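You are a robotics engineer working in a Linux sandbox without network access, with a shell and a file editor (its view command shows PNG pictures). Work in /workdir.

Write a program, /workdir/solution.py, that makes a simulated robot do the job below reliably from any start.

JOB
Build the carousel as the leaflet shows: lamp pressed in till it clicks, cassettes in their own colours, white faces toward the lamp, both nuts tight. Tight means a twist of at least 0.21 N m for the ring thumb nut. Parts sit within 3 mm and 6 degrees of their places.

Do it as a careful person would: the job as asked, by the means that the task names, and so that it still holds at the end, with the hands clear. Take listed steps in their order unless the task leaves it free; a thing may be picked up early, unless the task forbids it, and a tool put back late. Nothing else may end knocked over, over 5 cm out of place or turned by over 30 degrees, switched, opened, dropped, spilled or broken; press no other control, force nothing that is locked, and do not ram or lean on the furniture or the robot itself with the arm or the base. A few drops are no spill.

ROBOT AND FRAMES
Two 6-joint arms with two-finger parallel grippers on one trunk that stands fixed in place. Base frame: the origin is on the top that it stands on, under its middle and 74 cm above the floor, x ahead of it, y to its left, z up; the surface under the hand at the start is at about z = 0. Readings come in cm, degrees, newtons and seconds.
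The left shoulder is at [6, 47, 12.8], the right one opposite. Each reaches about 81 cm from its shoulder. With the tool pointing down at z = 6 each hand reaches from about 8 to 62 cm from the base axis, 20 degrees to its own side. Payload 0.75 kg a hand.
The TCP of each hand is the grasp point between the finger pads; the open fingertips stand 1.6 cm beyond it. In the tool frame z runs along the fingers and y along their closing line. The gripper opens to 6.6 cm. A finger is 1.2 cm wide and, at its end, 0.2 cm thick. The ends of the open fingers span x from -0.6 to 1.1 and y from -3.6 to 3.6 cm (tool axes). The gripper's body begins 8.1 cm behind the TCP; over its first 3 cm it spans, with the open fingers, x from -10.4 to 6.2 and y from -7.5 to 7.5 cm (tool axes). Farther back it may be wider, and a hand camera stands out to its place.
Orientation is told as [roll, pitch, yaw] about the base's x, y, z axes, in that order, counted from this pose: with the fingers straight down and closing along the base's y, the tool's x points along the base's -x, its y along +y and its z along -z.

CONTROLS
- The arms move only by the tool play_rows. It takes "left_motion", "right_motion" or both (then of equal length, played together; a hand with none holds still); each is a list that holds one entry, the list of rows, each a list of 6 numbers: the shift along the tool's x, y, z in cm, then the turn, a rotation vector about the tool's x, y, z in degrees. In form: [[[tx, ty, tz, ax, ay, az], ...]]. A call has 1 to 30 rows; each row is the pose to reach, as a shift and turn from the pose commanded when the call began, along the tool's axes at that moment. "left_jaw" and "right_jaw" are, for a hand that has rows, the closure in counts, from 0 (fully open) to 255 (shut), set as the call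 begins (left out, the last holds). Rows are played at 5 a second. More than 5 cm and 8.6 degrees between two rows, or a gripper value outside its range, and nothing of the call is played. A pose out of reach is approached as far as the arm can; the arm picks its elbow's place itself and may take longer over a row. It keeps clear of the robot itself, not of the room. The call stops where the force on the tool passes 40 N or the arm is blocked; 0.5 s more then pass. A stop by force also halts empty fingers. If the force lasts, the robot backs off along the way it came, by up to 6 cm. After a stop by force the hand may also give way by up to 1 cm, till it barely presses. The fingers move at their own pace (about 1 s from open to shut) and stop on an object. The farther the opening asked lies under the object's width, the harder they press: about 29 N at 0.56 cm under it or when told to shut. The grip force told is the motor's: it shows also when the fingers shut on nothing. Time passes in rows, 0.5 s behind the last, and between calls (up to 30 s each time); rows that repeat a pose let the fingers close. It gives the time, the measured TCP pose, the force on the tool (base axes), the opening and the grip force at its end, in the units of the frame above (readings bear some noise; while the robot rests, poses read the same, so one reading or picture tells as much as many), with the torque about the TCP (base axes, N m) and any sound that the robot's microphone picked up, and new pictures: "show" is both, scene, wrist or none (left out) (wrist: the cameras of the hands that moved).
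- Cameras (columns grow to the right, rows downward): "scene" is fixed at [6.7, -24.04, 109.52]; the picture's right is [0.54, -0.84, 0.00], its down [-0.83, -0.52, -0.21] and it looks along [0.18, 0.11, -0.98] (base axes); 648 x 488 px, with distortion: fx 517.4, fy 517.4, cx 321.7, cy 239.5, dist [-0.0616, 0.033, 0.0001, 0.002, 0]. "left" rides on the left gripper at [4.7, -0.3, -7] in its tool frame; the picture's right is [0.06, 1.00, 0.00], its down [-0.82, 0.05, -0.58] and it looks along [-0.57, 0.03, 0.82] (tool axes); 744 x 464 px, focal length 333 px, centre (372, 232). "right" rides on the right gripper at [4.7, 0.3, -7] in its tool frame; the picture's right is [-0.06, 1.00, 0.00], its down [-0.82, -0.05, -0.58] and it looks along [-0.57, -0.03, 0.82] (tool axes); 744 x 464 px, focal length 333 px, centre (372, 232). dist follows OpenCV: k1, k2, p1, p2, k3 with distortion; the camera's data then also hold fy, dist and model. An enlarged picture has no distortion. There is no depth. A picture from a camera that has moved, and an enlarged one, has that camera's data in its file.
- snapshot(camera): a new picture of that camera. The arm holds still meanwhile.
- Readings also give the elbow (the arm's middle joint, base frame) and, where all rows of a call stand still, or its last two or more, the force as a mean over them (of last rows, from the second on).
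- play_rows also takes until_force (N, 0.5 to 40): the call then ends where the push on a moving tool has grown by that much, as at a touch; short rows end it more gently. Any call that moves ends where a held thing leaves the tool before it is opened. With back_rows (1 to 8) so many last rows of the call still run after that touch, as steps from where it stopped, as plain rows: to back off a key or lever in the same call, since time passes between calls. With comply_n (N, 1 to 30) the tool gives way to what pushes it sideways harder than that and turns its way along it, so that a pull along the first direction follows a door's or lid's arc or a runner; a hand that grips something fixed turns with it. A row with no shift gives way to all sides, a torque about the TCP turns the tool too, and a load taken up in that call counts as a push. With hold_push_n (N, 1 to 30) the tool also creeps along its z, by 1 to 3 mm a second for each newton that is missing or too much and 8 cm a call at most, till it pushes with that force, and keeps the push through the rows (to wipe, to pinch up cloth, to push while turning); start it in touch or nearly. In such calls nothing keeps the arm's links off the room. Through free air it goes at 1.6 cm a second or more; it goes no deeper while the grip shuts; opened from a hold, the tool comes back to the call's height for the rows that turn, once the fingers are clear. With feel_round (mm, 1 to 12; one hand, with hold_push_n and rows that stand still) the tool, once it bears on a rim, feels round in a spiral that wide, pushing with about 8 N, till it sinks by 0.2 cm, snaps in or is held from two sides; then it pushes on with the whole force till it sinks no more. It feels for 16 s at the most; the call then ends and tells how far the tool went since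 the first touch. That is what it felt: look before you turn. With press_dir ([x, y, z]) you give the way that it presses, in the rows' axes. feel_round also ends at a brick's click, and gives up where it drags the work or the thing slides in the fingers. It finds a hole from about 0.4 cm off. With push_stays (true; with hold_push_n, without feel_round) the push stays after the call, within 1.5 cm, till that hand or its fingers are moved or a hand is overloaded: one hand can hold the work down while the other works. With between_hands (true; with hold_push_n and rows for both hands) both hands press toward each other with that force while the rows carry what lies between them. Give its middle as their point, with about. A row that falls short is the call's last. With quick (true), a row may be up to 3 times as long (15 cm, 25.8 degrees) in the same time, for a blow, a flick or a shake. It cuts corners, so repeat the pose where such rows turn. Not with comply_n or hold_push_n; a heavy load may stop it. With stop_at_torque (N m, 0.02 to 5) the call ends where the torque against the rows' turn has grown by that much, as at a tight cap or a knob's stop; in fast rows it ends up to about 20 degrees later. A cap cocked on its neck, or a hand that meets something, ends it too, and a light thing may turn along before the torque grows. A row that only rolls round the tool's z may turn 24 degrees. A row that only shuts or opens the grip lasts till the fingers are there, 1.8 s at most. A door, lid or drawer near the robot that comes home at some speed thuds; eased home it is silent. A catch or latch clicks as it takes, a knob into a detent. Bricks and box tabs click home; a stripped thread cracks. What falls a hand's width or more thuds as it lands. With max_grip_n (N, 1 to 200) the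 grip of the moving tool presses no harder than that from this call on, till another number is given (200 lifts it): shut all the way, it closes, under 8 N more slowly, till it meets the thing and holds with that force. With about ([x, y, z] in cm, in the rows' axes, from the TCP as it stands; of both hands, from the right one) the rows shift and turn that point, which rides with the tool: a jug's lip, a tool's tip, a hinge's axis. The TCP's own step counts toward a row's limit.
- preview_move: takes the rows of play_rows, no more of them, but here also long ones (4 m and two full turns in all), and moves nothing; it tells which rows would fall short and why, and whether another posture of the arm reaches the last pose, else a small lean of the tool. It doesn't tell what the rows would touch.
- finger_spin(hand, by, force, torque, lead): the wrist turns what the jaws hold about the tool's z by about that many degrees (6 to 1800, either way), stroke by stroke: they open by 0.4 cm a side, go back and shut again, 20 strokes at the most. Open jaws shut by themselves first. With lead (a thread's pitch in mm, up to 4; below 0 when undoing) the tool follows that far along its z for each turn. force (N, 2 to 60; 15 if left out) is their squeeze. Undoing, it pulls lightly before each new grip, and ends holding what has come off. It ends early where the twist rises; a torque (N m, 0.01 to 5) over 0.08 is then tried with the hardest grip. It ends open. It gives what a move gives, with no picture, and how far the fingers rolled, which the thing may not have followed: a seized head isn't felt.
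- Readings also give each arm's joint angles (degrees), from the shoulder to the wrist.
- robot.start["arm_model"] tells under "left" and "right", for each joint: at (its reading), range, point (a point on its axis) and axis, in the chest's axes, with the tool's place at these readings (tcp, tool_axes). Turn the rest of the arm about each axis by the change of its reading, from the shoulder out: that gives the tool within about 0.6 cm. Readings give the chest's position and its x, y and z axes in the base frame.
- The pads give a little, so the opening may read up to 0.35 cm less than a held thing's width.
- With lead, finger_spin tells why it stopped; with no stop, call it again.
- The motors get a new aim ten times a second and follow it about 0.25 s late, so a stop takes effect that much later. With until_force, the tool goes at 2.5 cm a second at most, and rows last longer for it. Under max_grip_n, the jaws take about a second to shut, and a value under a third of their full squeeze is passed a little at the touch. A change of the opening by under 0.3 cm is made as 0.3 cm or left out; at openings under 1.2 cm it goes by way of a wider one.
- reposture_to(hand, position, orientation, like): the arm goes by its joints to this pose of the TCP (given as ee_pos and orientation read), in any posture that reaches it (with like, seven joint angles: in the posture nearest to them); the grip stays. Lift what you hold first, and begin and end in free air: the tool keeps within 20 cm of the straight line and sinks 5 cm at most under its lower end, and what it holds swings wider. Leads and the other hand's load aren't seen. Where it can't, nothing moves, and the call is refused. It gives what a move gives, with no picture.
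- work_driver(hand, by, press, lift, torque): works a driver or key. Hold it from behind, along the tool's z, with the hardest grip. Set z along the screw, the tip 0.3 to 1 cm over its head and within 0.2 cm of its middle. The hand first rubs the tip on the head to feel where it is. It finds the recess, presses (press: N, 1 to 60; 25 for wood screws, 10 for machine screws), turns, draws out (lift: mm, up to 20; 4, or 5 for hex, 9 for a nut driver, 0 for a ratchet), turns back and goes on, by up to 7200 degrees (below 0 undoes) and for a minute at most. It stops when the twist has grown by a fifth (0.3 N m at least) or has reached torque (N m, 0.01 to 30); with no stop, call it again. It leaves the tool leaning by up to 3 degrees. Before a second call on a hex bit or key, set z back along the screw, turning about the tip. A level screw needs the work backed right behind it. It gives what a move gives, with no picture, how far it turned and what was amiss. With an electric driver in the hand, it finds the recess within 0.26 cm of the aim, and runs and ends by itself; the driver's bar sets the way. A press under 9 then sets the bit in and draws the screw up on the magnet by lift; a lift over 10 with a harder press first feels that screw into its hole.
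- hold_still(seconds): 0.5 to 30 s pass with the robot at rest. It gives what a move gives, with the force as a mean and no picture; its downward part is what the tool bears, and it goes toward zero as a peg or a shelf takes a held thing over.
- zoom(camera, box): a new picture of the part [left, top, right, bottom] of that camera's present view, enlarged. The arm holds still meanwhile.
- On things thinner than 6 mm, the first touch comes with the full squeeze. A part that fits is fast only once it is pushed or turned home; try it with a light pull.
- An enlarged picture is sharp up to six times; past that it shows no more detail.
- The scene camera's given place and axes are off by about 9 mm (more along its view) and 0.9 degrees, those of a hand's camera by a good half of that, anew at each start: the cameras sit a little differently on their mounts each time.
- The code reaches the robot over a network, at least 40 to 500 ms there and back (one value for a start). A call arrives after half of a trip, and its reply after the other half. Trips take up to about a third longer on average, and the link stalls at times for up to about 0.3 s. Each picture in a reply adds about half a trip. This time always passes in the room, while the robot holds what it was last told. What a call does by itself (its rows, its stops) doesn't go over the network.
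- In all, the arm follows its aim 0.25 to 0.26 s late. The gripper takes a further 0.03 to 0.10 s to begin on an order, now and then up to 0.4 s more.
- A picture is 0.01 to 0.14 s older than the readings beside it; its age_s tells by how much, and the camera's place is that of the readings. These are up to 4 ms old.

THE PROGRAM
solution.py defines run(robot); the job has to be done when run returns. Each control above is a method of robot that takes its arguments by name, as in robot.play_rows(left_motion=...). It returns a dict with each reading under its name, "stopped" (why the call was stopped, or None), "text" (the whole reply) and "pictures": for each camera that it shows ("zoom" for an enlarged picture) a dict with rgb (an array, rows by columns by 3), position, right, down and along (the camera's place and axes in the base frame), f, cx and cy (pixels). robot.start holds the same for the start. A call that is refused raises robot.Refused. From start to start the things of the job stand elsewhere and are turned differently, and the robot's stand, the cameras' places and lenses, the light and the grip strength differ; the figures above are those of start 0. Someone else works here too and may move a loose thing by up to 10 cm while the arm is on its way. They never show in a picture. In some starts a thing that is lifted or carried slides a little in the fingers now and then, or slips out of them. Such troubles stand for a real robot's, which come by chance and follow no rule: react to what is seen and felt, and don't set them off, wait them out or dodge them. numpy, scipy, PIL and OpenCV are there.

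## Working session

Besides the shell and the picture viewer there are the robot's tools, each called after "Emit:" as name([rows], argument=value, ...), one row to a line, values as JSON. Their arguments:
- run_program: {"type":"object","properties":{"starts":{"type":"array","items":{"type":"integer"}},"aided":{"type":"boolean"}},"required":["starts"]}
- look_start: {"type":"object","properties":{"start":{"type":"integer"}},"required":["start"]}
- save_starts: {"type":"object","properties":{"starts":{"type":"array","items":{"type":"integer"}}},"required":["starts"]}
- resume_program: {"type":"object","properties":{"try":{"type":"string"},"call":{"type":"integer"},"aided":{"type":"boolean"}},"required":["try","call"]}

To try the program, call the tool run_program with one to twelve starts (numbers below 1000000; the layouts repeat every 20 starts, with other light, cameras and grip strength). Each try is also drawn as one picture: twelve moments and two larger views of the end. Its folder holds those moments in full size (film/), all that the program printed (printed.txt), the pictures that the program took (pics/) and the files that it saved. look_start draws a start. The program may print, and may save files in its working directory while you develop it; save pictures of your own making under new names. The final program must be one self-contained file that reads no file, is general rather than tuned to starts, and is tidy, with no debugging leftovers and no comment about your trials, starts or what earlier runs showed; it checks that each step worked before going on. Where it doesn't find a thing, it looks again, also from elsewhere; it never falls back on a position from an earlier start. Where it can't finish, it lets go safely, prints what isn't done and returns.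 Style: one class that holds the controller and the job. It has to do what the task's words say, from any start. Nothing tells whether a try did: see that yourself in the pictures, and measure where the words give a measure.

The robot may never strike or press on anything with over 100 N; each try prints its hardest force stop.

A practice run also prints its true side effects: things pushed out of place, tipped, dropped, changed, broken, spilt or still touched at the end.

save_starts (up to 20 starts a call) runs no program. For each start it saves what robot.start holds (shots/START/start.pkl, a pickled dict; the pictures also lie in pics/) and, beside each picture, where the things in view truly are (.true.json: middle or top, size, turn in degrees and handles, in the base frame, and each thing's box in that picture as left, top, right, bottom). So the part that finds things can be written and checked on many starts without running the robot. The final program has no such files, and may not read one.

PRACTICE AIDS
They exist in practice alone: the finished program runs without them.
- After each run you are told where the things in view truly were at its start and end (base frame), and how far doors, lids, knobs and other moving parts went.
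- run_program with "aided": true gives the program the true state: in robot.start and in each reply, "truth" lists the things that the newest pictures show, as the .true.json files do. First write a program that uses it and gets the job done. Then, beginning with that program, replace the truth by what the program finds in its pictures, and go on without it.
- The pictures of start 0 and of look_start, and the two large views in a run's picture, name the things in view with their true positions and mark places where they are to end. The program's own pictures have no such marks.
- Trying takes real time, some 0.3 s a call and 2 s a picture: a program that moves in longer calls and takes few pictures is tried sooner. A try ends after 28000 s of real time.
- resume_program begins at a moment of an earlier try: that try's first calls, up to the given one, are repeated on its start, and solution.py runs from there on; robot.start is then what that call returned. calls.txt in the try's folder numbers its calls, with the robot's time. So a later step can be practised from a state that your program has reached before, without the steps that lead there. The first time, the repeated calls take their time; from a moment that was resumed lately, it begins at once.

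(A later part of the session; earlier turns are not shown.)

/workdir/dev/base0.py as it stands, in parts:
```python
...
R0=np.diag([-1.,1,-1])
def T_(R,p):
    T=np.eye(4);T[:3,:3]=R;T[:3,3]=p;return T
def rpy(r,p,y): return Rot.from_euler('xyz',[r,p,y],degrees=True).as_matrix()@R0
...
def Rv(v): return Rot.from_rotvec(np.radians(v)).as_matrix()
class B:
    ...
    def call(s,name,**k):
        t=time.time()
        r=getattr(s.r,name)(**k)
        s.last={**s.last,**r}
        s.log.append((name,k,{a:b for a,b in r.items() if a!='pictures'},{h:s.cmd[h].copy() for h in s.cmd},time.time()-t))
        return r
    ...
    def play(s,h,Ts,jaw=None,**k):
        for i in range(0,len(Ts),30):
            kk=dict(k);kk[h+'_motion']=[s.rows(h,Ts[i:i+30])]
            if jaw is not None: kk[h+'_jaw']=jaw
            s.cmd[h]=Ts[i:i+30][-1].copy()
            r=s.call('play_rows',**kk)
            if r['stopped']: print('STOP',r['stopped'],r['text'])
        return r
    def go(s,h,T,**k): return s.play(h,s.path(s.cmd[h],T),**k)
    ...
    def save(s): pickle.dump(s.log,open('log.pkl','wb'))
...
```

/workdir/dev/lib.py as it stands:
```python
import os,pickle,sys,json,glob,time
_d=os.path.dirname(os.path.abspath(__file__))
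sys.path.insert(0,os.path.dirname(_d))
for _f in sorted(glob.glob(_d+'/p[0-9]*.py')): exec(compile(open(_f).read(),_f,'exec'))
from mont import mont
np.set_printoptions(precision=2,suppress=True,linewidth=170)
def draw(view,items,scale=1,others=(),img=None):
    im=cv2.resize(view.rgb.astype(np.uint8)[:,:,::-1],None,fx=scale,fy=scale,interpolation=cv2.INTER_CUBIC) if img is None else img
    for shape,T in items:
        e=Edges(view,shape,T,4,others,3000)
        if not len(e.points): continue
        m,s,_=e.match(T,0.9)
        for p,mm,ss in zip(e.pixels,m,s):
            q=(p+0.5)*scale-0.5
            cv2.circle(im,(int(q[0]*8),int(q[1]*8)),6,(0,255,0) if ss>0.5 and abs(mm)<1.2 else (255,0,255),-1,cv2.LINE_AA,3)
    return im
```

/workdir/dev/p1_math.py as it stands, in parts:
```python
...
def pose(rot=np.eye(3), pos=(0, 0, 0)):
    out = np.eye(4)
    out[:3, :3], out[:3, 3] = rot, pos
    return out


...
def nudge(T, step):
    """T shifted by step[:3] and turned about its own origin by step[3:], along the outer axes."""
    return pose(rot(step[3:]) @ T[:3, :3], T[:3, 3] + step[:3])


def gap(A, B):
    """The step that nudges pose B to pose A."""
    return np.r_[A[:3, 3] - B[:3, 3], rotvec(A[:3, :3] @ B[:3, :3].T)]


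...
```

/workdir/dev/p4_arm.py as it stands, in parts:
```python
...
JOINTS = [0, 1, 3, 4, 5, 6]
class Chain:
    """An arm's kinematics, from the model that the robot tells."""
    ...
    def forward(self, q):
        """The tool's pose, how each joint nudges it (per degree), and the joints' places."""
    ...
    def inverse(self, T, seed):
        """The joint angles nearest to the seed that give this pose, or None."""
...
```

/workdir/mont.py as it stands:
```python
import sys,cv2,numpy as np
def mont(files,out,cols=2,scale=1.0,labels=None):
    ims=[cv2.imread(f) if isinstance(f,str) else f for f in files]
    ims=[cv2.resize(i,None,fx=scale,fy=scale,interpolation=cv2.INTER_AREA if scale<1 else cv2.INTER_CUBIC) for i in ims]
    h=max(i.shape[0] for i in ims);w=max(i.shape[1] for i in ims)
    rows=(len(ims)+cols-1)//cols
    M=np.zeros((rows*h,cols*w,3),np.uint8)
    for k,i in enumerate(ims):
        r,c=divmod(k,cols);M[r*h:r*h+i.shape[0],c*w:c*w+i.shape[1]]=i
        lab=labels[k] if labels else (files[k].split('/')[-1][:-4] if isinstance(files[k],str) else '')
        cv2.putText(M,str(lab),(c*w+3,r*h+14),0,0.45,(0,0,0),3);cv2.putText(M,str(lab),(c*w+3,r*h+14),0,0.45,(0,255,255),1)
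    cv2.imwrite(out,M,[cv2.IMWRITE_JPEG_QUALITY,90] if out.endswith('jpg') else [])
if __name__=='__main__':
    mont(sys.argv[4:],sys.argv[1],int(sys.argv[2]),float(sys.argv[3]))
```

View /workdir/v/a.jpg

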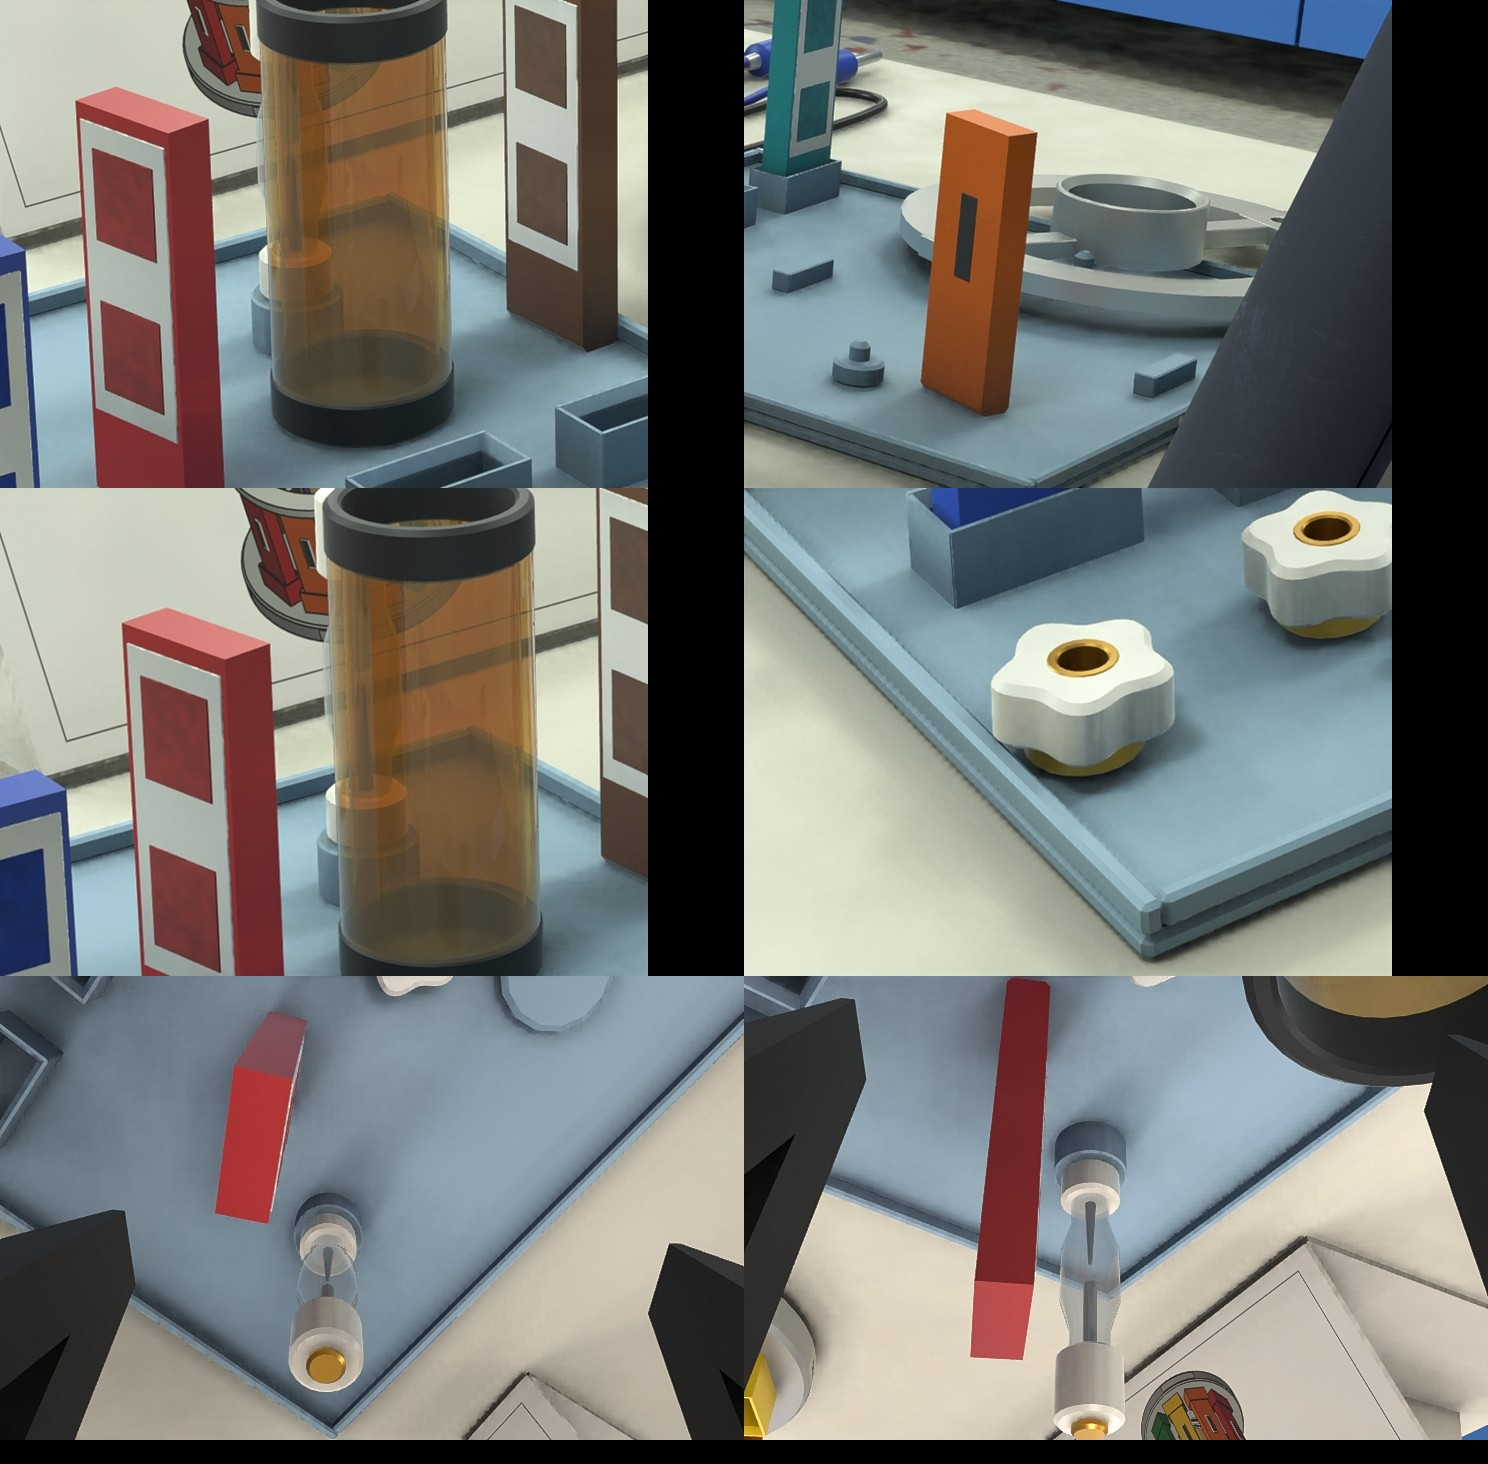

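```bash
cd /workdir; cat > dev/x_aim.py <<'E'
def run(robot):
    b=B(robot);rng=np.random.default_rng(1)
    P={'left':np.array([25,25,24.]),'right':np.array([25,-25,24.])}
    for h in P:
        r=b.call('reposture_to',hand=h,position=list(P[h]),orientation=[0,0,0]);b.cmd[h]=T_(R0,P[h]);b.log[-1][3][h]=b.cmd[h].copy()
    print(r['text'])
    for k in range(10):
        for h,s in(('right',-1),('left',1)):
            p=np.array([rng.uniform(18,40),s*rng.uniform(12,45),rng.uniform(20,30)])
            T=T_(Rv([0,0,rng.uniform(-90,90)-s*40])@Rv([0,-rng.uniform(-10,30),0])@R0,p)
            b.go(h,T)
            for i in range(5):
                T=T_(Rv(rng.normal(0,1,3))@T[:3,:3],T[:3,3]+rng.normal(0,.3,3))
                r=b.play(h,[T]*(1 if i%2 else 3))
    print(r['text']);print({k:v for k,v in r.items() if k.startswith('left')})
    print(robot.preview_move(right_motion=[[[0,0,-90,0,0,0]]])['text'])
    pickle.dump(robot.start,open('start.pkl','wb'));b.save()
E
cat dev/base0.py dev/x_aim.py > solution.py
```

```text
(no output)
```

Emit:
run_program(starts=[4])

```text
start 4: the program ran to its end; ended at 198 s after 123 calls; force stops 0; side effects: none; picture: runs/006_start4/film.png
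truly, at the start (base frame, cm): carousel base middle [36.6, -20.7, 7.2], turned -172.0 degrees; red strip cassette middle [37.5, 10.7, 5.5], turned 117.0 degrees; orange strip cassette middle [44.8, -51.0, 5.5], turned -90.0 degrees; yellow strip cassette middle [24.2, 17.4, 5.5], turned -168.0 degrees; green strip cassette middle [47.9, -44.3, 5.5], turned 95.0 degrees; teal strip cassette middle [44.8, -57.0, 5.5], turned -90.0 degrees; blue strip cassette middle [28.7, 17.2, 5.5], turned 81.0 degrees; purple strip cassette middle [44.8, -45.0, 5.5], turned -90.0 degrees; brown strip cassette middle [25.1, 4.3, 5.5], turned 39.0 degrees; filter sleeve middle [44.2, 11.7, 6.1], turned -90.0 degrees; carousel top ring middle [30.5, -48.0, 2.5], turned -90.0 degrees; arc lamp middle [44.2, 0.7, 5.7], turned -90.0 degrees; ring thumb nut middle [30.7, 8.9, 1.4], turned 171.0 degrees; ring thumb nut middle [26.0, -1.7, 1.4], turned 134.0 degrees; lamp tray middle [35.7, 6.7, 1.1], turned -90.0 degrees; black dosing tube middle [53.2, -63.1, 0.3]
truly, at the end (base frame, cm): carousel base middle [36.6, -20.7, 7.2], turned -172.0 degrees; red strip cassette middle [37.5, 10.7, 5.5], turned 117.0 degrees; orange strip cassette middle [44.8, -51.0, 5.5], turned -90.0 degrees; yellow strip cassette middle [24.2, 17.4, 5.5], turned -168.0 degrees; green strip cassette middle [47.9, -44.3, 5.5], turned 95.0 degrees; teal strip cassette middle [44.8, -57.0, 5.5], turned -90.0 degrees; blue strip cassette middle [28.7, 17.2, 5.5], turned 81.0 degrees; purple strip cassette middle [44.8, -45.0, 5.5], turned -90.0 degrees; brown strip cassette middle [25.1, 4.3, 5.5], turned 39.0 degrees; filter sleeve middle [44.2, 11.7, 6.1], turned -90.0 degrees; carousel top ring middle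 [30.5, -48.0, 2.5], turned -90.0 degrees; arc lamp middle [44.2, 0.7, 5.7], turned -90.0 degrees; ring thumb nut middle [30.7, 8.9, 1.4], turned 171.0 degrees; ring thumb nut middle [26.0, -1.7, 1.4], turned 134.0 degrees; ring tray middle [35.0, -48.0, 1.1], turned -90.0 degrees; teal test t-shirt middle [50.0, 35.6, 2.8], its own corners (two of the hem, then the upper outer ends) [[56.3, 33.8, 0.2], [53.4, 42.5, 0.2], [50.4, 45.2, 0.1], [54.4, 27.4, 0.1]], the middle of its top edge [40.0, 37.7, 0.2], 20% lying open
clock: 4.6
left_ee_pos: [25.11, 24.8, 23.3]
left_orientation: [1.3, 1.1, 0.1]
left_ft_force: [4.8, -6.0, 3.2]
left_torque: [0.05, 0.0, 0.0]
left_width: 6.59
left_gripper_force: 0.0
left_joint angles: [49.3, -11.5, 0.0, 101.7, 0.0, 91.4, 49.3]
left_elbow: [5.89, 47.11, 43.4]
right_ee_pos: [25.34, -24.8, 23.29]
right_orientation: [-0.9, 0.8, 0.1]
right_ft_force: [5.9, 5.6, 2.3]
right_torque: [0.16, -0.16, 0.02]
right_width: 6.59
right_gripper_force: 0.1
right_joint angles: [48.9, -11.5, 0.0, 101.7, 0.1, 91.0, 48.7]
right_elbow: [5.89, -47.09, 43.39]
chest position: [-0.0, -0.01, 12.82]
chest axes: [[1.0, 0.0, 0.0], [0.0, 1.0, 0.0], [0.0, 0.0, 1.0]]
clock: 197.2
left_ee_pos: [25.11, 29.85, 25.09]
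left_orientation: [2.2, -9.5, -14.6]
left_ft_force: [2.6, -3.4, 5.4]
left_mean force: [3.79, -2.83, 4.73]
left_torque: [0.13, 0.21, -0.02]
left_width: 6.59
left_gripper_force: 0.0
left_joint angles: [47.3, -23.9, 0.0, 109.8, -6.9, 87.3, 32.8]
left_elbow: [1.5, 51.9, 42.6]
right_ee_pos: [29.15, -38.48, 28.63]
right_orientation: [-2.7, -4.1, 34.0]
right_ft_force: [3.8, 0.4, 2.7]
right_mean force: [3.78, 0.99, 2.24]
right_torque: [-0.01, 0.15, 0.03]
right_width: 6.59
right_gripper_force: 0.2
right_joint angles: [21.7, -23.3, 0.0, 102.1, -1.8, 96.6, -12.6]
right_elbow: [0.1, -49.4, 42.69]
left joints allow a turn about the tool's z of: [200.0, -140.0]
chest position: [-0.0, -0.01, 12.82]
chest axes: [[1.0, 0.0, 0.0], [0.0, 1.0, 0.0], [0.0, 0.0, 1.0]]
{'left_ee_pos': [25.11, 29.85, 25.09], 'left_orientation': [2.2, -9.5, -14.6], 'left_ft_force': [2.6, -3.4, 5.4], 'left_mean force': [3.79, -2.83, 4.73], 'left_torque': [0.13, 0.21, -0.02], 'left_width': 6.59, 'left_gripper_force': 0.0, 'left_joint angles': [47.3, -23.9, 0.0, 109.8, -6.9, 87.3, 32.8], 'left_elbow': [1.5, 51.9, 42.6], "left joints allow a turn about the tool's z of": [200.0, -140.0]}
right hand would fall short: row 1 (row 1: joint 5 at its end (1 is at the shoulder); short by 75.5 cm and 0.0 degrees; no clear posture reaches the last pose from here)
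```

```bash
cd /workdir; cat > dev/t_aim.py <<'E'
from lib import *
d='runs/006_start4/';log=pickle.load(open(d+'log.pkl','rb'));st=pickle.load(open(d+'start.pkl','rb'))
for h in('right','left'):
    ch=Chain(st['arm_model'][h],pose(np.transpose(st['chest axes']),st['chest position']))
    rows=[];prev=None
    for name,k,r,cmd,_ in log:
        if h+'_motion' not in k and k.get('hand')!=h: continue
        T=pose(Rotation.from_euler('xyz',r[h+'_orientation'],degrees=True).as_matrix()@DOWN,r[h+'_ee_pos'])
        qr=np.array(r[h+'_joint angles'])[JOINTS];q=ch.inverse(T,qr);qc=ch.inverse(cmd[h],q)
        F=np.array(r.get(h+'_mean force',r[h+'_ft_force']));M=np.array(r[h+'_torque'])
        _,J,_=ch.forward(q);tau=J[:3].T@F*np.degrees(1)/100+J[3:].T@M
        rows.append((q,qc-q,tau,q-qr,h+'_mean force' in r))
    q,e,tau,dq,m=(np.array(a) for a in zip(*rows))
    print(h,'ik-read mean',dq.mean(0),'sd',dq.std(0))
    for j in range(6):
        A=np.c_[tau[:,j],np.ones(len(q))];c=np.linalg.lstsq(A,e[:,j],rcond=None)[0]
        print(j,'range e',e[:,j].min().round(2),e[:,j].max().round(2),'tau',tau[:,j].min().round(2),tau[:,j].max().round(2),'fit',c,'res',(e[:,j]-A@c).std().round(3),(e[:,j]-A@c)[m].std().round(3))
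    if h=='right':
        for i in range(25): print(q[i].round(1),e[i],tau[i],int(m[i]))
E
python3 dev/t_aim.py
```

```text
right ik-read mean [ 0.02 -0.    0.03 -0.01 -0.04  0.03] sd [0.04 0.04 0.05 0.04 0.04 0.05]
0 range e -0.59 0.61 tau -0.7 0.53 fit [-0.31  0.01] res 0.246 0.233
1 range e -2.11 0.43 tau -1.42 1.89 fit [ 0.03 -0.46] res 0.585 0.546
2 range e -1.76 0.36 tau -3.66 3.9 fit [-0.22 -0.35] res 0.24 0.263
3 range e -0.72 0.53 tau -0.38 0.43 fit [0.2  0.03] res 0.254 0.229
4 range e -0.75 1.04 tau -2.46 2.21 fit [ 0.14 -0.06] res 0.354 0.323
5 range e -0.88 0.92 tau -0.09 0.07 fit [-5.56  0.01] res 0.342 0.246
[ 48.9 -11.5 101.7   0.   91.   48.8] [ 0.25 -1.48  0.09 -0.01  0.19  0.36] [-0.21 -0.06 -2.54 -0.17 -1.83 -0.02] 0
[   6.9  -22.2  115.4    2.2   88.5 -113.6] [ 0.08 -0.51 -0.    0.07 -0.2  -0.26] [ 0.09 -0.14 -1.53  0.17 -0.8   0.02] 0
[   6.8  -22.3  115.5    2.5   88.  -114.3] [ 0.06 -0.61  0.02  0.12 -0.21 -0.29] [ 0.08 -0.21 -1.45  0.12 -0.41  0.07] 1
[   6.8  -22.4  115.7    2.9   87.8 -114.3] [ 0.13 -1.23  0.36  0.18 -0.58 -0.08] [-0.19 -0.05 -2.48 -0.12 -1.13  0.03] 0
[   7.   -22.8  115.7    2.6   87.7 -114.3] [ 0.15 -1.4   0.05  0.03 -0.43  0.28] [-0.15  0.46 -0.91 -0.11 -0.83 -0.04] 1
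[   6.   -25.1  117.1    3.3   85.4 -113.8] [ 0.26 -1.16  0.24  0.02 -0.48  0.67] [ 0.22 -0.45 -2.63  0.18 -0.98 -0.03] 0
[   7.2  -25.1  116.6    3.4   86.9 -110.9] [ 0.34  0.05 -0.68  0.23  0.05  0.23] [-0.02  0.46  2.38 -0.17  0.77 -0.03] 1
[ 17.9 -19.2 108.4  -5.4  98.4 -38.9] [ 0.47 -0.16 -0.71 -0.21  0.35  0.64] [-0.31  0.24  2.5  -0.06  0.94 -0.02] 0
[ 17.5 -19.1 107.8  -4.9  98.7 -38.1] [-0.08 -0.69 -0.29  0.16  0.08  0.29] [-0.01  0.63  2.09  0.07  0.63 -0.01] 1
[ 17.7 -19.1 107.9  -4.9  97.5 -36.1] [ 0.1  -1.07  0.29  0.   -0.36  0.13] [-0.02 -0.27 -2.03 -0.09 -0.65  0.01] 0
[ 17.8 -19.2 107.9  -4.9  97.4 -36.2] [-0.1  -0.24 -0.34  0.11 -0.04 -0.34] [-0.26  0.19  1.52 -0.06  0.71  0.02] 1
[ 17.7 -18.5 107.9  -4.8  97.4 -34.7] [-0.18 -0.12 -0.04  0.3   0.23  0.18] [ 0.1  -0.53 -0.17 -0.01  0.2  -0.03] 0
[ 17.9 -18.5 107.9  -4.6  97.4 -34.7] [ 0.06 -0.6  -0.4   0.15  0.27 -0.27] [-0.21  0.1   0.73 -0.18  0.01  0.03] 1
[ 52.7 -12.9 110.1  -4.5  63.3  12.8] [ 0.61  0.03 -0.62 -0.51 -0.75  0.86] [-0.12  0.29  2.    0.06  1.41  0.  ] 0
[ 52.9 -12.8 110.1  -4.9  63.   13. ] [ 0.07 -0.46 -0.68 -0.22  0.16 -0.2 ] [0.04 0.86 1.84 0.13 0.57 0.01] 1
[ 54.1 -12.9 110.1  -6.8  62.8  15.1] [ 0.6   0.25 -0.59 -0.72 -0.29  0.92] [-0.41  0.21  1.03 -0.13  0.85 -0.01] 0
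[ 55.  -12.8 110.6  -9.3  61.1  16.7] [ 0.26 -0.33  0.34 -0.32 -0.64  0.54] [-0.17 -1.19 -1.8  -0.22 -0.36 -0.01] 1
[ 53.8 -12.4 110.6  -8.   60.4  14.8] [-0.04  0.11 -0.34  0.01 -0.23 -0.12] [ 0.02 -0.17  0.55  0.01  0.66 -0.03] 0
[ 54.  -12.1 110.8  -8.3  59.8  15.1] [-0.05  0.03  0.23  0.09 -0.61 -0.18] [-0.23 -1.42 -1.78 -0.15 -0.29  0.04] 1
[ 42.4 -20.3 118.  -15.   74.5  61.1] [-0.04 -1.05  0.    0.02  0.31  0.44] [ 0.28 -0.23 -2.87 -0.19 -1.96  0.01] 0
[ 42.9 -20.2 118.1 -15.9  75.1  62.2] [ 0.6  -0.82  0.05 -0.42  0.29  0.75] [ 0.09 -0.33 -2.25 -0.28 -1.52 -0.  ] 1
[ 43.1 -20.7 119.3 -16.   74.6  63. ] [ 0.24 -1.25  0.25 -0.1  -0.53  0.25] [ 0.21 -0.32 -2.56 -0.38 -1.19 -0.05] 0
[ 43.6 -21.  120.1 -16.6  73.1  64.7] [ 0.12 -1.14  0.15 -0.23 -0.21  0.28] [ 0.33 -0.27 -2.57 -0.17 -1.28 -0.01] 1
[ 45.6 -21.  120.1 -18.   74.1  66.7] [ 0.12 -0.31 -0.13 -0.14  0.39 -0.23] [-0.07 -0.33 -1.2  -0.26 -0.82 -0.01] 0
[ 45.6 -21.  120.  -18.4  75.9  66.3] [-0.24 -0.44 -0.93 -0.23  0.3  -0.44] [-0.12  0.77  1.84  0.41  0.34  0.04] 1
left ik-read mean [-0.02 -0.02  0.07  0.01 -0.05 -0.03] sd [0.05 0.04 0.05 0.04 0.04 0.06]
0 range e -0.45 0.42 tau -0.63 0.87 fit [-0.29 -0.06] res 0.181 0.21
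1 range e -2.42 0.27 tau -0.91 1.62 fit [ 0.55 -0.94] res 0.528 0.477
2 range e -1.36 1.32 tau -3.37 3.71 fit [-0.19 -0.33] res 0.279 0.214
3 range e -0.42 0.63 tau -0.41 0.61 fit [0.14 0.02] res 0.238 0.202
4 range e -1.0 0.74 tau -2.32 2.71 fit [0.11 0.02] res 0.307 0.269
5 range e -0.57 0.56 tau -0.07 0.08 fit [-2.98 -0.04] res 0.274 0.267
```

```bash
cd /workdir; cat >> dev/t_aim.py <<'E'
    print('--',h)
    for sel,nm in((m,'rest'),(~m,'short')):
      for j in range(6):
        A=np.c_[e,np.ones(len(q))][sel];c=np.linalg.lstsq(A,tau[sel,j],rcond=None)[0];print(nm,j,c,'res',(tau[sel,j]-A@c).std().round(2),'of',tau[sel,j].std().round(2))
    dq=np.diff(q,axis=0);E=e[1:]
    for j in range(6):
        up=dq[:,j]>0.25;dn=dq[:,j]<-0.25;M=m[1:]
        print(j,*['%s %.2f(%.2f)n%d'%(n,E[s,j].mean(),E[s,j].std(),s.sum()) for n,s in(('up rest',up&M),('up short',up&~M),('dn rest',dn&M),('dn short',dn&~M))])
E
python3 dev/t_aim.py | sed -n '/^-- right/,/^left/p;/^-- left/,$p' | grep -v ^short
```

```text
-- right
rest 0 [-0.21 -0.05  0.22  0.24  0.37  0.19  0.02] res 0.14 of 0.18
rest 1 [ 0.42 -0.59 -1.43  0.09 -0.39  0.02 -0.78] res 0.29 of 0.61
rest 2 [-0.2   0.74 -3.55  0.5  -1.1   0.58 -0.96] res 0.89 of 1.84
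rest 3 [-0.52 -0.07 -0.19 -0.25 -0.03 -0.05 -0.08] res 0.14 of 0.2
rest 4 [-0.22  0.8  -1.64  0.24 -1.17  0.37 -0.28] res 0.39 of 0.88
rest 5 [-0.01  0.02  0.05 -0.03  0.04 -0.07  0.03] res 0.02 of 0.03
0 up rest 0.20(0.18)n10 up short 0.36(0.25)n5 dn rest -0.15(0.17)n10 dn short -0.16(0.22)n15
1 up rest 0.12(0.15)n8 up short 0.06(0.12)n11 dn rest -1.37(0.30)n5 dn short -0.98(0.65)n7
2 up rest 0.06(0.14)n10 up short -0.01(0.32)n13 dn rest -0.87(0.53)n6 dn short -1.02(0.27)n8
3 up rest 0.21(0.12)n9 up short 0.21(0.15)n13 dn rest -0.19(0.16)n12 dn short -0.18(0.24)n10
4 up rest 0.26(0.30)n10 up short 0.37(0.17)n10 dn rest -0.29(0.22)n11 dn short -0.46(0.17)n12
5 up rest 0.17(0.28)n14 up short 0.30(0.35)n14 dn rest -0.17(0.19)n7 dn short -0.35(0.24)n11
left ik-read mean [-0.02 -0.02  0.07  0.01 -0.05 -0.03] sd [0.05 0.04 0.05 0.04 0.04 0.06]
-- left
rest 0 [-0.93 -0.07 -0.19  0.04 -0.1   0.47 -0.19] res 0.23 of 0.25
rest 1 [ 1.02 -0.17 -1.41 -0.12 -0.4  -0.97 -0.36] res 0.31 of 0.6
rest 2 [ 1.82  1.03 -3.85  0.22 -0.82 -1.85 -0.43] res 0.89 of 2.36
rest 3 [ 0.46 -0.1   0.1   0.34  0.31 -0.42 -0.02] res 0.15 of 0.19
rest 4 [ 0.99  1.06 -1.42 -0.7  -0.8  -1.72  0.38] res 0.56 of 1.32
rest 5 [ 0.02 -0.01 -0.01 -0.03  0.02 -0.07 -0.01] res 0.02 of 0.02
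0 up rest 0.11(0.18)n12 up short 0.06(0.11)n9 dn rest -0.13(0.21)n13 dn short -0.17(0.17)n12
1 up rest -0.33(0.46)n8 up short -0.09(0.19)n8 dn rest -1.38(0.46)n11 dn short -1.17(0.55)n10
2 up rest 0.13(0.21)n12 up short 0.12(0.53)n10 dn rest -0.73(0.32)n10 dn short -0.92(0.28)n11
3 up rest 0.13(0.19)n11 up short 0.21(0.21)n13 dn rest -0.13(0.15)n12 dn short -0.15(0.15)n12
4 up rest 0.29(0.23)n7 up short 0.36(0.21)n13 dn rest -0.23(0.17)n15 dn short -0.21(0.33)n11
5 up rest 0.25(0.12)n12 up short 0.08(0.26)n10 dn rest -0.13(0.25)n10 dn short -0.23(0.21)n15
```

```bash
cd /workdir; cat > dev/t_aim2.py <<'E'
from lib import *
d='runs/006_start4/';log=pickle.load(open(d+'log.pkl','rb'));st=pickle.load(open(d+'start.pkl','rb'))
print({k:v for k,v in st['pictures']['right'].items() if k!='rgb'})
for h in('right','left'):
  ch=Chain(st['arm_model'][h],pose(np.transpose(st['chest axes']),st['chest position']))
  for mode in('cmd','meas','measpos','round'):
    rows=[];prev=None
    for name,k,r,cmd,_ in log:
        if h+'_motion' not in k and k.get('hand')!=h: continue
        T=pose(Rotation.from_euler('xyz',r[h+'_orientation'],degrees=True).as_matrix()@DOWN,r[h+'_ee_pos'])
        if name=='reposture_to': C=cmd[h].copy()
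        else:
            row=np.array(k[h+'_motion'][0][-1])
            if mode=='round': row=row.round(1)
            A=C[:3,:3] if mode in('cmd','round') else prev[:3,:3]
            C=nudge(C,np.r_[A@row[:3],(A if mode=='meas' else C[:3,:3])@row[3:]])
        prev=T
        qr=np.array(r[h+'_joint angles'])[JOINTS];q=ch.inverse(T,qr);qc=ch.inverse(C,q)
        rows.append((q,qc-q))
    q,e=(np.array(a) for a in zip(*rows))
    print(h,mode,e.mean(0),e.std(0),'group sd',e[1:].reshape(10,6,6).mean(1).std(0))
E
python3 dev/t_aim2.py
```

```text
{'position': array([ 29.73, -69.74,  28.53]), 'right': array([0.06, 1.  , 0.02]), 'down': array([ 0.83, -0.06,  0.55]), 'along': array([ 0.55, -0.02, -0.83]), 'f': 333.4, 'cx': 372.0, 'cy': 232.0, 'age_s': 0.096}
right cmd [ 0.01 -0.46 -0.33  0.02 -0.06  0.02] [0.26 0.58 0.51 0.26 0.38 0.38] group sd [0.14 0.3  0.31 0.16 0.24 0.17]
right meas [-1.16  0.1  -0.97  1.66  0.53 -1.2 ] [1.28 1.18 1.13 1.88 1.57 1.82] group sd [1.26 1.05 1.05 1.87 1.55 1.79]
right measpos [-0.22 -0.29 -0.52  0.06 -0.07 -0.23] [0.34 0.63 0.61 0.27 0.56 0.44] group sd [0.26 0.37 0.45 0.18 0.48 0.28]
right round [-0.4  -0.54 -0.4   0.03  0.12 -0.51] [0.31 0.6  0.48 0.3  0.42 0.49] group sd [0.2  0.34 0.24 0.22 0.3  0.33]
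left cmd [-0.04 -0.83 -0.29  0.02  0.01 -0.05] [0.2  0.63 0.54 0.24 0.34 0.29] group sd [0.1  0.34 0.3  0.13 0.2  0.11]
left meas [-0.53 -0.1  -1.38  0.96  1.55 -0.56] [0.38 0.92 0.95 0.69 1.   0.39] group sd [0.34 0.73 0.82 0.66 0.94 0.29]
left measpos [ 0.09 -0.88 -0.67  0.01  0.43  0.09] [0.2  0.66 0.71 0.24 0.63 0.3 ] group sd [0.1  0.39 0.55 0.12 0.56 0.13]
left round [-0.55 -0.57 -0.65  0.25  0.2  -0.68] [0.39 0.67 0.59 0.27 0.44 0.51] group sd [0.35 0.36 0.37 0.17 0.33 0.43]
```

```bash
cd /workdir
cat > dev/x_aim.py <<'E'
def run(robot):
    b=B(robot);h='right';st=robot.start
    ch=Chain(st['arm_model'][h],pose(np.transpose(st['chest axes']),st['chest position']));out=[]
    for P in([25,-25,24.],[42,-12,22.],[25,-40,20.]):
        r=b.call('reposture_to',hand=h,position=P,orientation=[0,0,45]);b.cmd[h]=T_(rpy(0,0,45),P)
        q0=ch.inverse(b.cmd[h],np.array(r[h+'_joint angles'])[JOINTS])
        for n,seq in((1,[.3*i for i in range(1,8)]+[2.1-.3*i for i in range(1,15)]),(4,[-2.1+.3*i for i in range(1,15)]+[2.1-1.4*i for i in(1,2,3)]),(1,[-.7,.7,2.1,.7,-.7,-2.1])):
          for d in seq:
            qa=q0+d;T=ch.forward(qa)[0];A=b.cmd[h];g=gap(T,A)
            r=b.play(h,[nudge(A,g*(i+1)/n) for i in range(n)])
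            out.append((n,d,qa,ch.inverse(b.pose(h),qa)))
          r=b.call('hold_still',seconds=2);out.append((0,d,qa,ch.inverse(b.pose(h),qa)))
    z=robot.zoom(camera='right',box=[100,50,300,200])['pictures']['zoom'];print({k:v for k,v in z.items() if k!='rgb'},z['rgb'].shape)
    z=robot.snapshot(camera='right');print(z.keys(),{k:v for k,v in z['pictures']['right'].items() if k!='rgb'})
    pickle.dump(out,open('o.pkl','wb'))
E
cat dev/p1_math.py dev/p4_arm.py dev/base0.py dev/x_aim.py > solution.py
```

```text
(no output)
```

Emit:
run_program(starts=[7])

```text
start 7: the program ran to its end; ended at 232 s after 146 calls; force stops 0; side effects: none; picture: runs/007_start7/film.png
truly, at the start (base frame, cm): carousel base middle [22.3, -20.5, 7.2], turned -10.0 degrees; red strip cassette middle [36.8, -2.6, 5.5], turned 95.0 degrees; orange strip cassette middle [44.8, -51.0, 5.5], turned -90.0 degrees; yellow strip cassette middle [28.9, 16.4, 5.5], turned 173.0 degrees; green strip cassette middle [44.8, -39.0, 5.5], turned -90.0 degrees; teal strip cassette middle [44.8, -57.0, 5.5], turned -90.0 degrees; blue strip cassette middle [38.7, 15.9, 5.5], turned 141.0 degrees; purple strip cassette middle [44.8, -45.0, 5.5], turned -90.0 degrees; brown strip cassette middle [23.7, 16.4, 5.5], turned -85.0 degrees; filter sleeve middle [39.8, 6.6, 6.1], turned -163.0 degrees; carousel top ring middle [33.5, -44.8, 2.2], turned 87.0 degrees; arc lamp middle [43.5, 0.0, 5.7], turned -90.0 degrees; ring thumb nut middle [29.9, -2.5, 1.4], turned -172.0 degrees; ring thumb nut middle [22.8, 6.2, 1.4], turned -13.0 degrees; lamp tray middle [35.0, 6.0, 1.1], turned -90.0 degrees; light carousel leaflet middle [61.2, -18.6, 13.3], turned -90.0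 degrees
truly, at the end (base frame, cm): carousel base middle [22.3, -20.5, 7.2], turned -10.0 degrees; red strip cassette middle [36.8, -2.6, 5.5], turned 95.0 degrees; orange strip cassette middle [44.8, -51.0, 5.5], turned -90.0 degrees; yellow strip cassette middle [28.9, 16.4, 5.5], turned 173.0 degrees; green strip cassette middle [44.8, -39.0, 5.5], turned -90.0 degrees; teal strip cassette middle [44.8, -57.0, 5.5], turned -90.0 degrees; blue strip cassette middle [38.7, 15.9, 5.5], turned 141.0 degrees; purple strip cassette middle [44.8, -45.0, 5.5], turned -90.0 degrees; brown strip cassette middle [23.7, 16.4, 5.5], turned -85.0 degrees; filter sleeve middle [39.8, 6.6, 6.1], turned -163.0 degrees; carousel top ring middle [33.5, -44.8, 2.2], turned 87.0 degrees; arc lamp middle [43.5, 0.0, 5.7], turned -90.0 degrees; ring thumb nut middle [29.9, -2.5, 1.4], turned -172.0 degrees; ring thumb nut middle [22.8, 6.2, 1.4], turned -13.0 degrees; lamp tray middle [35.0, 6.0, 1.1], turned -90.0 degrees; ring tray middle [35.0, -48.0, 1.1], turned -90.0 degrees
{'position': array([ 22.33, -44.11,  27.85]), 'right': array([-0.6624,  0.7468, -0.0595]), 'down': array([0.5601, 0.5464, 0.6226]), 'along': array([ 0.4976,  0.3791, -0.7802]), 'f': 1031.5, 'cx': 904.1, 'cy': 563.0, 'age_s': 0.035} (464, 744, 3)
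dict_keys(['stopped', 'text', 'taken', 'pictures']) {'position': array([ 22.34, -44.11,  27.87]), 'right': array([-0.6623,  0.7468, -0.0598]), 'down': array([0.5597, 0.5462, 0.6231]), 'along': array([ 0.4982,  0.3793, -0.7798]), 'f': 333.4, 'cx': 372.0, 'cy': 232.0, 'age_s': 0.051}
```

```bash
cd /workdir; python3 - <<'E'
import pickle,numpy as np
np.set_printoptions(precision=2,suppress=True,linewidth=170)
o=pickle.load(open('runs/007_start7/o.pkl','rb'));n=len(o)//3
for i in range(n):
    print(o[i][0],'%4.1f'%o[i][1],*[' '.join('%4d'%round(100*x) for x in o[i+k*n][2]-o[i+k*n][3])+' |' for k in range(2)])
E
```

```text
1  0.3    9 -125   28   15  -12    9 |    7    2  -96   21   55   15 |
1  0.6   21  -89    0   20   21   20 |   24  -29  -43    0   21   19 |
1  0.9   30  -64  -21   14   50   29 |   13  -47  -24   28    1   -2 |
1  1.2   31  -37   -2   16   27   28 |   15  -32  -50    5   23   -4 |
1  1.5   28  -15   19    8    7   23 |   13  -35  -40   22    7    0 |
1  1.8   29   -4   32    0   18   22 |   16  -26  -20   19   18    5 |
1  2.1    8   17    1   27   38    2 |   18  -31  -10   24   14   -1 |
1  1.8  -21  -28  -29    2  -18  -27 |  -13  -71  -41  -15  -15  -14 |
1  1.5  -31  -58  -56   -5  -32  -45 |  -11  -94  -39  -19  -36   -5 |
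1  1.2  -13  -89  -81  -25  -29  -17 |  -25 -127  -37    4  -56   -6 |
1  0.9   -2 -116  -67  -34  -28   -6 |  -10 -159  -21  -22  -60    1 |
1  0.6  -11 -139  -87   -6  -11  -12 |   -8 -189  -25  -29  -36    9 |
1  0.3  -26 -159  -80   11  -21  -26 |   -6 -210  -58  -28  -43  -10 |
1  0.0  -15 -160  -90  -20  -20  -15 |  -20 -247   26   -6  -79   -2 |
1 -0.3   -8 -155  -72  -12  -35   -7 |  -16 -264  -15   -6  -51  -20 |
1 -0.6  -28 -163  -74   -7  -46  -27 |  -14 -246  -43  -27    9  -16 |
1 -0.9   -9 -153  -76  -19  -24    2 |  -20 -270  -40  -16  -28   -4 |
1 -1.2  -29 -147  -89    6  -20  -19 |  -27 -281  -35    3  -40    0 |
1 -1.5   -7 -145  -81  -21  -29    3 |  -14 -269  -30  -21  -27  -27 |
1 -1.8  -15 -161  -74   -9  -52   -5 |  -16 -281  -55  -12  -38  -11 |
1 -2.1   -7 -134  -80  -16  -22   11 |  -22 -295  -18    4  -57    2 |
0 -2.1    2 -123  -75  -15    2    9 |  -18 -289    2    3  -63   -4 |
4 -1.8   -5  -88  -40   28   21    3 |    2 -244   22   32    1   15 |
4 -1.5   -6  -58  -11   39   20    2 |   13 -204   13   15   -3    7 |
4 -1.2   17  -28  -17   17   19   17 |   16 -178  -30    8   32   -8 |
4 -0.9   16    0   -2   35    5   17 |   11 -137   -4    0  -26    1 |
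4 -0.6   14   29  -18   14   36    5 |    4 -111  -21   31   14   -6 |
4 -0.3   24    3  -15   -3   20   14 |   22  -80  -21    1  -19    9 |
4  0.0   16   27  -24    4   47   -4 |   21  -60    6    1    5   11 |
4  0.3    4   12   -5   24   13  -16 |   18  -57   -5   21   -8   -4 |
4  0.6   16   17   -1   17   17   -5 |    6  -32  -17   19    9  -13 |
4  0.9   28   13   -1   -2   15    6 |   15  -78   17   18  -49   -4 |
4  1.2   21   19  -10   18   19   -2 |   19  -61   16    5  -14   -1 |
4  1.5   25   22  -15    0   25   30 |   20  -37   -6    2   14   -8 |
4  1.8    2   28  -13    8   40   -3 |   26  -37   14    0   -5   19 |
4  2.1    5   18   -7   14   27   -2 |   11  -37   -4   24    4    2 |
4  0.7  -37 -117 -101   19  -19  -37 |  -14 -187   21   -3  -83  -33 |
4 -0.7  -16 -158  -82  -24  -43   -5 |  -13 -285  -12  -36  -63  -36 |
4 -2.1  -22 -144  -83   -5  -30  -14 |   -7 -264   -7  -29  -41  -21 |
0 -2.1  -13 -116  -83   -2   11  -16 |   -3 -253   -2  -30  -37  -17 |
1 -0.7   12   27   -5   46   21    3 |   17 -116   90   28  -21   19 |
1  0.7   21   49  -32   27   36   10 |   25  -38   43   21   15   43 |
1  2.1   20   33  -21   26   35    4 |   25  -47   72   18  -23   32 |
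1  0.7  -23 -118 -113  -13  -23  -34 |  -15 -179  -88  -33  -13  -31 |
1 -0.7   -4 -127 -124  -33  -12   -4 |  -10 -231  -79  -17    2  -28 |
1 -2.1  -12 -132 -115  -27  -30   -4 |   -5 -258  -98  -26  -26  -17 |
0 -2.1    6 -125  -93  -26  -28    4 |   -6 -237  -94  -18   -1  -18 |
```

```bash
cd /workdir; cat > dev/x_aim.py <<'E'
def run(robot):
    b=B(robot);h='right';st=robot.start
    ch=Chain(st['arm_model'][h],pose(np.transpose(st['chest axes']),st['chest position']));out=[]
    P=[28,-22,22.]
    r=b.call('reposture_to',hand=h,position=P,orientation=[0,0,45]);b.cmd[h]=T_(rpy(0,0,45),P)
    q0=ch.inverse(b.cmd[h],np.array(r[h+'_joint angles'])[JOINTS])
    def rec(n): out.append((n,ch.inverse(b.cmd[h],q0)-ch.inverse(b.pose(h),q0),b.last['clock'],time.time()))
    def to(d,n=3):
        T=ch.forward(q0+d)[0];A=b.cmd[h];g=gap(T,A);b.play(h,[nudge(A,g*(i+1)/n) for i in range(n)]);rec('to')
    to(3)
    for s in(.5,.5,.5,1,2,4,8,16): b.call('hold_still',seconds=s);rec('hold')
    to(0)
    for i in range(8): b.play(h,[b.cmd[h]]);rec('zero')
    for i in range(3): b.play(h,[b.cmd[h]]*10);rec('zero10')
    to(3)
    for i in range(3): b.play('left',[b.cmd['left']]);rec('other')
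    for i in range(4):
        A=b.cmd[h];b.play(h,[ch.forward(q0+3+np.array([.3,1.2,.5,.3,.4,.3])*a)[0] for a in(-1.5,-1.5,1.3,1.3,-1.1,-1.1,.9,.9,-.7,-.7,.5,.5,0)]);rec('dith');to(6*(i%2));to(3)
    pickle.dump(out,open('o.pkl','wb'))
E
cat dev/p1_math.py dev/p4_arm.py dev/base0.py dev/x_aim.py > solution.py
```

```text
(no output)
```

Emit:
run_program(starts=[7])

```text
start 7: the program ran to its end; ended at 98 s after 38 calls; force stops 0; side effects: none; picture: runs/008_start7/film.png
truly, at the start (base frame, cm): carousel base middle [22.3, -20.5, 7.2], turned -10.0 degrees; red strip cassette middle [36.8, -2.6, 5.5], turned 95.0 degrees; orange strip cassette middle [44.8, -51.0, 5.5], turned -90.0 degrees; yellow strip cassette middle [28.9, 16.4, 5.5], turned 173.0 degrees; green strip cassette middle [44.8, -39.0, 5.5], turned -90.0 degrees; teal strip cassette middle [44.8, -57.0, 5.5], turned -90.0 degrees; blue strip cassette middle [38.7, 15.9, 5.5], turned 141.0 degrees; purple strip cassette middle [44.8, -45.0, 5.5], turned -90.0 degrees; brown strip cassette middle [23.7, 16.4, 5.5], turned -85.0 degrees; filter sleeve middle [39.8, 6.6, 6.1], turned -163.0 degrees; carousel top ring middle [33.5, -44.8, 2.2], turned 87.0 degrees; arc lamp middle [43.5, 0.0, 5.7], turned -90.0 degrees; ring thumb nut middle [29.9, -2.5, 1.4], turned -172.0 degrees; ring thumb nut middle [22.8, 6.2, 1.4], turned -13.0 degrees; lamp tray middle [35.0, 6.0, 1.1], turned -90.0 degrees; light carousel leaflet middle [61.2, -18.6, 13.3], turned -90.0 degrees
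truly, at the end (base frame, cm): carousel base middle [22.3, -20.5, 7.2], turned -10.0 degrees; red strip cassette middle [36.8, -2.6, 5.5], turned 95.0 degrees; orange strip cassette middle [44.8, -51.0, 5.5], turned -90.0 degrees; yellow strip cassette middle [28.9, 16.4, 5.5], turned 173.0 degrees; green strip cassette middle [44.8, -39.0, 5.5], turned -90.0 degrees; teal strip cassette middle [44.8, -57.0, 5.5], turned -90.0 degrees; blue strip cassette middle [38.7, 15.9, 5.5], turned 141.0 degrees; purple strip cassette middle [44.8, -45.0, 5.5], turned -90.0 degrees; brown strip cassette middle [23.7, 16.4, 5.5], turned -85.0 degrees; filter sleeve middle [39.8, 6.6, 6.1], turned -163.0 degrees; carousel top ring middle [33.5, -44.8, 2.2], turned 87.0 degrees; arc lamp middle [43.5, 0.0, 5.7], turned -90.0 degrees; ring thumb nut middle [29.9, -2.5, 1.4], turned -172.0 degrees; ring thumb nut middle [22.8, 6.2, 1.4], turned -13.0 degrees; lamp tray middle [35.0, 6.0, 1.1], turned -90.0 degrees; ring tray middle [35.0, -48.0, 1.1], turned -90.0 degrees
```

```bash
cd /workdir; python3 - <<'E'
import pickle,numpy as np
o=pickle.load(open('runs/008_start7/o.pkl','rb'))
for n,e,c,t in o: print(n,' '.join('%4d'%round(100*x) for x in e),c,round(t-o[0][3],1))
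E
```

```text
to    7   28   -5   42   42   12 3.2 0.0
hold    1    5  -13   26   24    7 4.7 0.5
hold    0    0  -12   24   18    5 6.3 0.9
hold   -1    2  -20   24   24    5 7.8 1.9
hold   -4    1  -24   23   19    1 9.8 2.4
hold   -6   -3  -26   23   15   10 12.9 3.3
hold   -7  -10  -31   22   17    9 18.0 5.0
hold   -9  -21  -30   19    7    7 27.0 9.8
hold   -7  -36  -29   18   11    9 44.0 15.6
to  -21 -195  -61  -20  -53  -10 45.6 16.7
zero  -16 -191  -50  -19  -49   -5 46.9 17.3
zero  -15 -190  -41  -18  -49   -4 48.1 17.8
zero  -10 -193  -26  -17  -51    1 49.4 18.2
zero   -9 -190  -21  -17  -48    2 50.6 18.9
zero  -12 -180  -26  -16  -43   -1 51.9 19.4
zero  -11 -184  -16  -16  -49    0 53.1 19.8
zero   -9 -177  -17  -15  -46    2 54.3 20.2
zero   -8 -173  -14  -15  -42    3 55.5 20.6
zero10   -6 -170  -12  -14  -37   -6 58.6 21.9
zero10   -4 -163  -12  -14  -34   -4 61.6 23.0
zero10    0 -156  -20  -13  -24    1 64.7 24.3
to   25   -3   25   23   24   30 66.3 24.8
other   15  -24   22    8   19   20 67.6 25.2
other   14  -27   19    7   16   19 68.8 25.9
other   13  -20    7    7   21   18 70.1 26.4
dith   -7 -103  -27   -5  -22   -1 73.7 27.6
to  -17 -181  -70    1  -39  -16 75.4 28.5
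to   14   -2   12   41   34   20 77.1 29.1
dith    2  -80  -51   -1   -1    9 80.7 30.5
to    9   -8   19   33   28   20 82.3 31.7
to   -9 -190  -67  -14  -55   -1 84.0 32.6
dith   -6  -91  -32    9    0    1 87.6 34.0
to   -5 -179  -77  -19  -43   -4 89.2 35.2
to   22    3    1   41   29   27 90.7 35.8
dith    6 -101  -28  -12   -2    3 94.3 37.2
to   25  -11   24   28   25   35 96.0 38.1
to   -8 -189  -74  -15  -39   -9 97.5 38.6
```

```bash
cd /workdir
rm -f v/a.jpg; cat > dev/t_v.py <<'E'
from lib import *
o=pickle.load(open('runs/005_start11/z.pkl','rb'))
print([(i,o[i]['tag']) for i in list(range(0,10))+list(range(44,50))])
b=lambda p:np.ascontiguousarray(p['rgb'][:,:,::-1])
mont([b(o[i]['pic']) for i in (3,5)],'v/a.jpg',2)
for t in json.load(open('shots/11/pics/000_scene.true.json'))['things']:
    if t['name'][:4] in('arc ','filt','ring','caro','lamp'): print({k:v for k,v in t.items() if k not in('box',)})
E
python3 dev/t_v.py
```

```text
[(0, 'scene_base'), (1, 'scene_ring'), (2, 'ring'), (3, 'ring_z'), (4, 'ring'), (5, 'ring_z'), (6, 'ring'), (7, 'ring_z'), (8, 'ring'), (9, 'base'), (44, 'lamp'), (45, 'lamp_z'), (46, 'lamp'), (47, 'lamp_z'), (48, 'lamp'), (49, 'lamp_z')]
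{'name': 'carousel base', 'centre': [27.4, -21.0, 7.2], 'size': [20.2, 20.2, 14.4], 'yaw': 94.0, 'tilt': 0, 'foot_top_z': [0.0, 14.4]}
{'name': 'filter sleeve', 'centre': [36.7, 16.6, 6.1], 'size': [4.6, 4.6, 11.2], 'yaw': -174.0, 'tilt': 0, 'foot_top_z': [0.5, 11.7]}
{'name': 'carousel top ring', 'centre': [32.3, -46.3, 2.5], 'size': [17.6, 17.4, 2.4], 'yaw': -100.0, 'tilt': 0, 'foot_top_z': [1.3, 3.7]}
{'name': 'arc lamp', 'centre': [40.9, 1.0, 5.7], 'size': [1.9, 1.9, 10.2], 'yaw': -96.0, 'tilt': 0, 'foot_top_z': [0.6, 10.8]}
{'name': 'ring thumb nut', 'centre': [23.5, 13.9, 1.4], 'size': [3.1, 3.0, 1.7], 'yaw': -96.0, 'tilt': 0, 'foot_top_z': [0.5, 2.2]}
{'name': 'ring thumb nut', 'centre': [37.8, 9.9, 1.4], 'size': [3.1, 3.0, 1.7], 'yaw': -150.0, 'tilt': 0, 'foot_top_z': [0.5, 2.2]}
{'name': 'lamp tray', 'centre': [33.1, 7.8, 1.1], 'size': [26.0, 29.0, 2.1], 'yaw': -96.0, 'tilt': 0, 'foot_top_z': [0.0, 2.1]}
```

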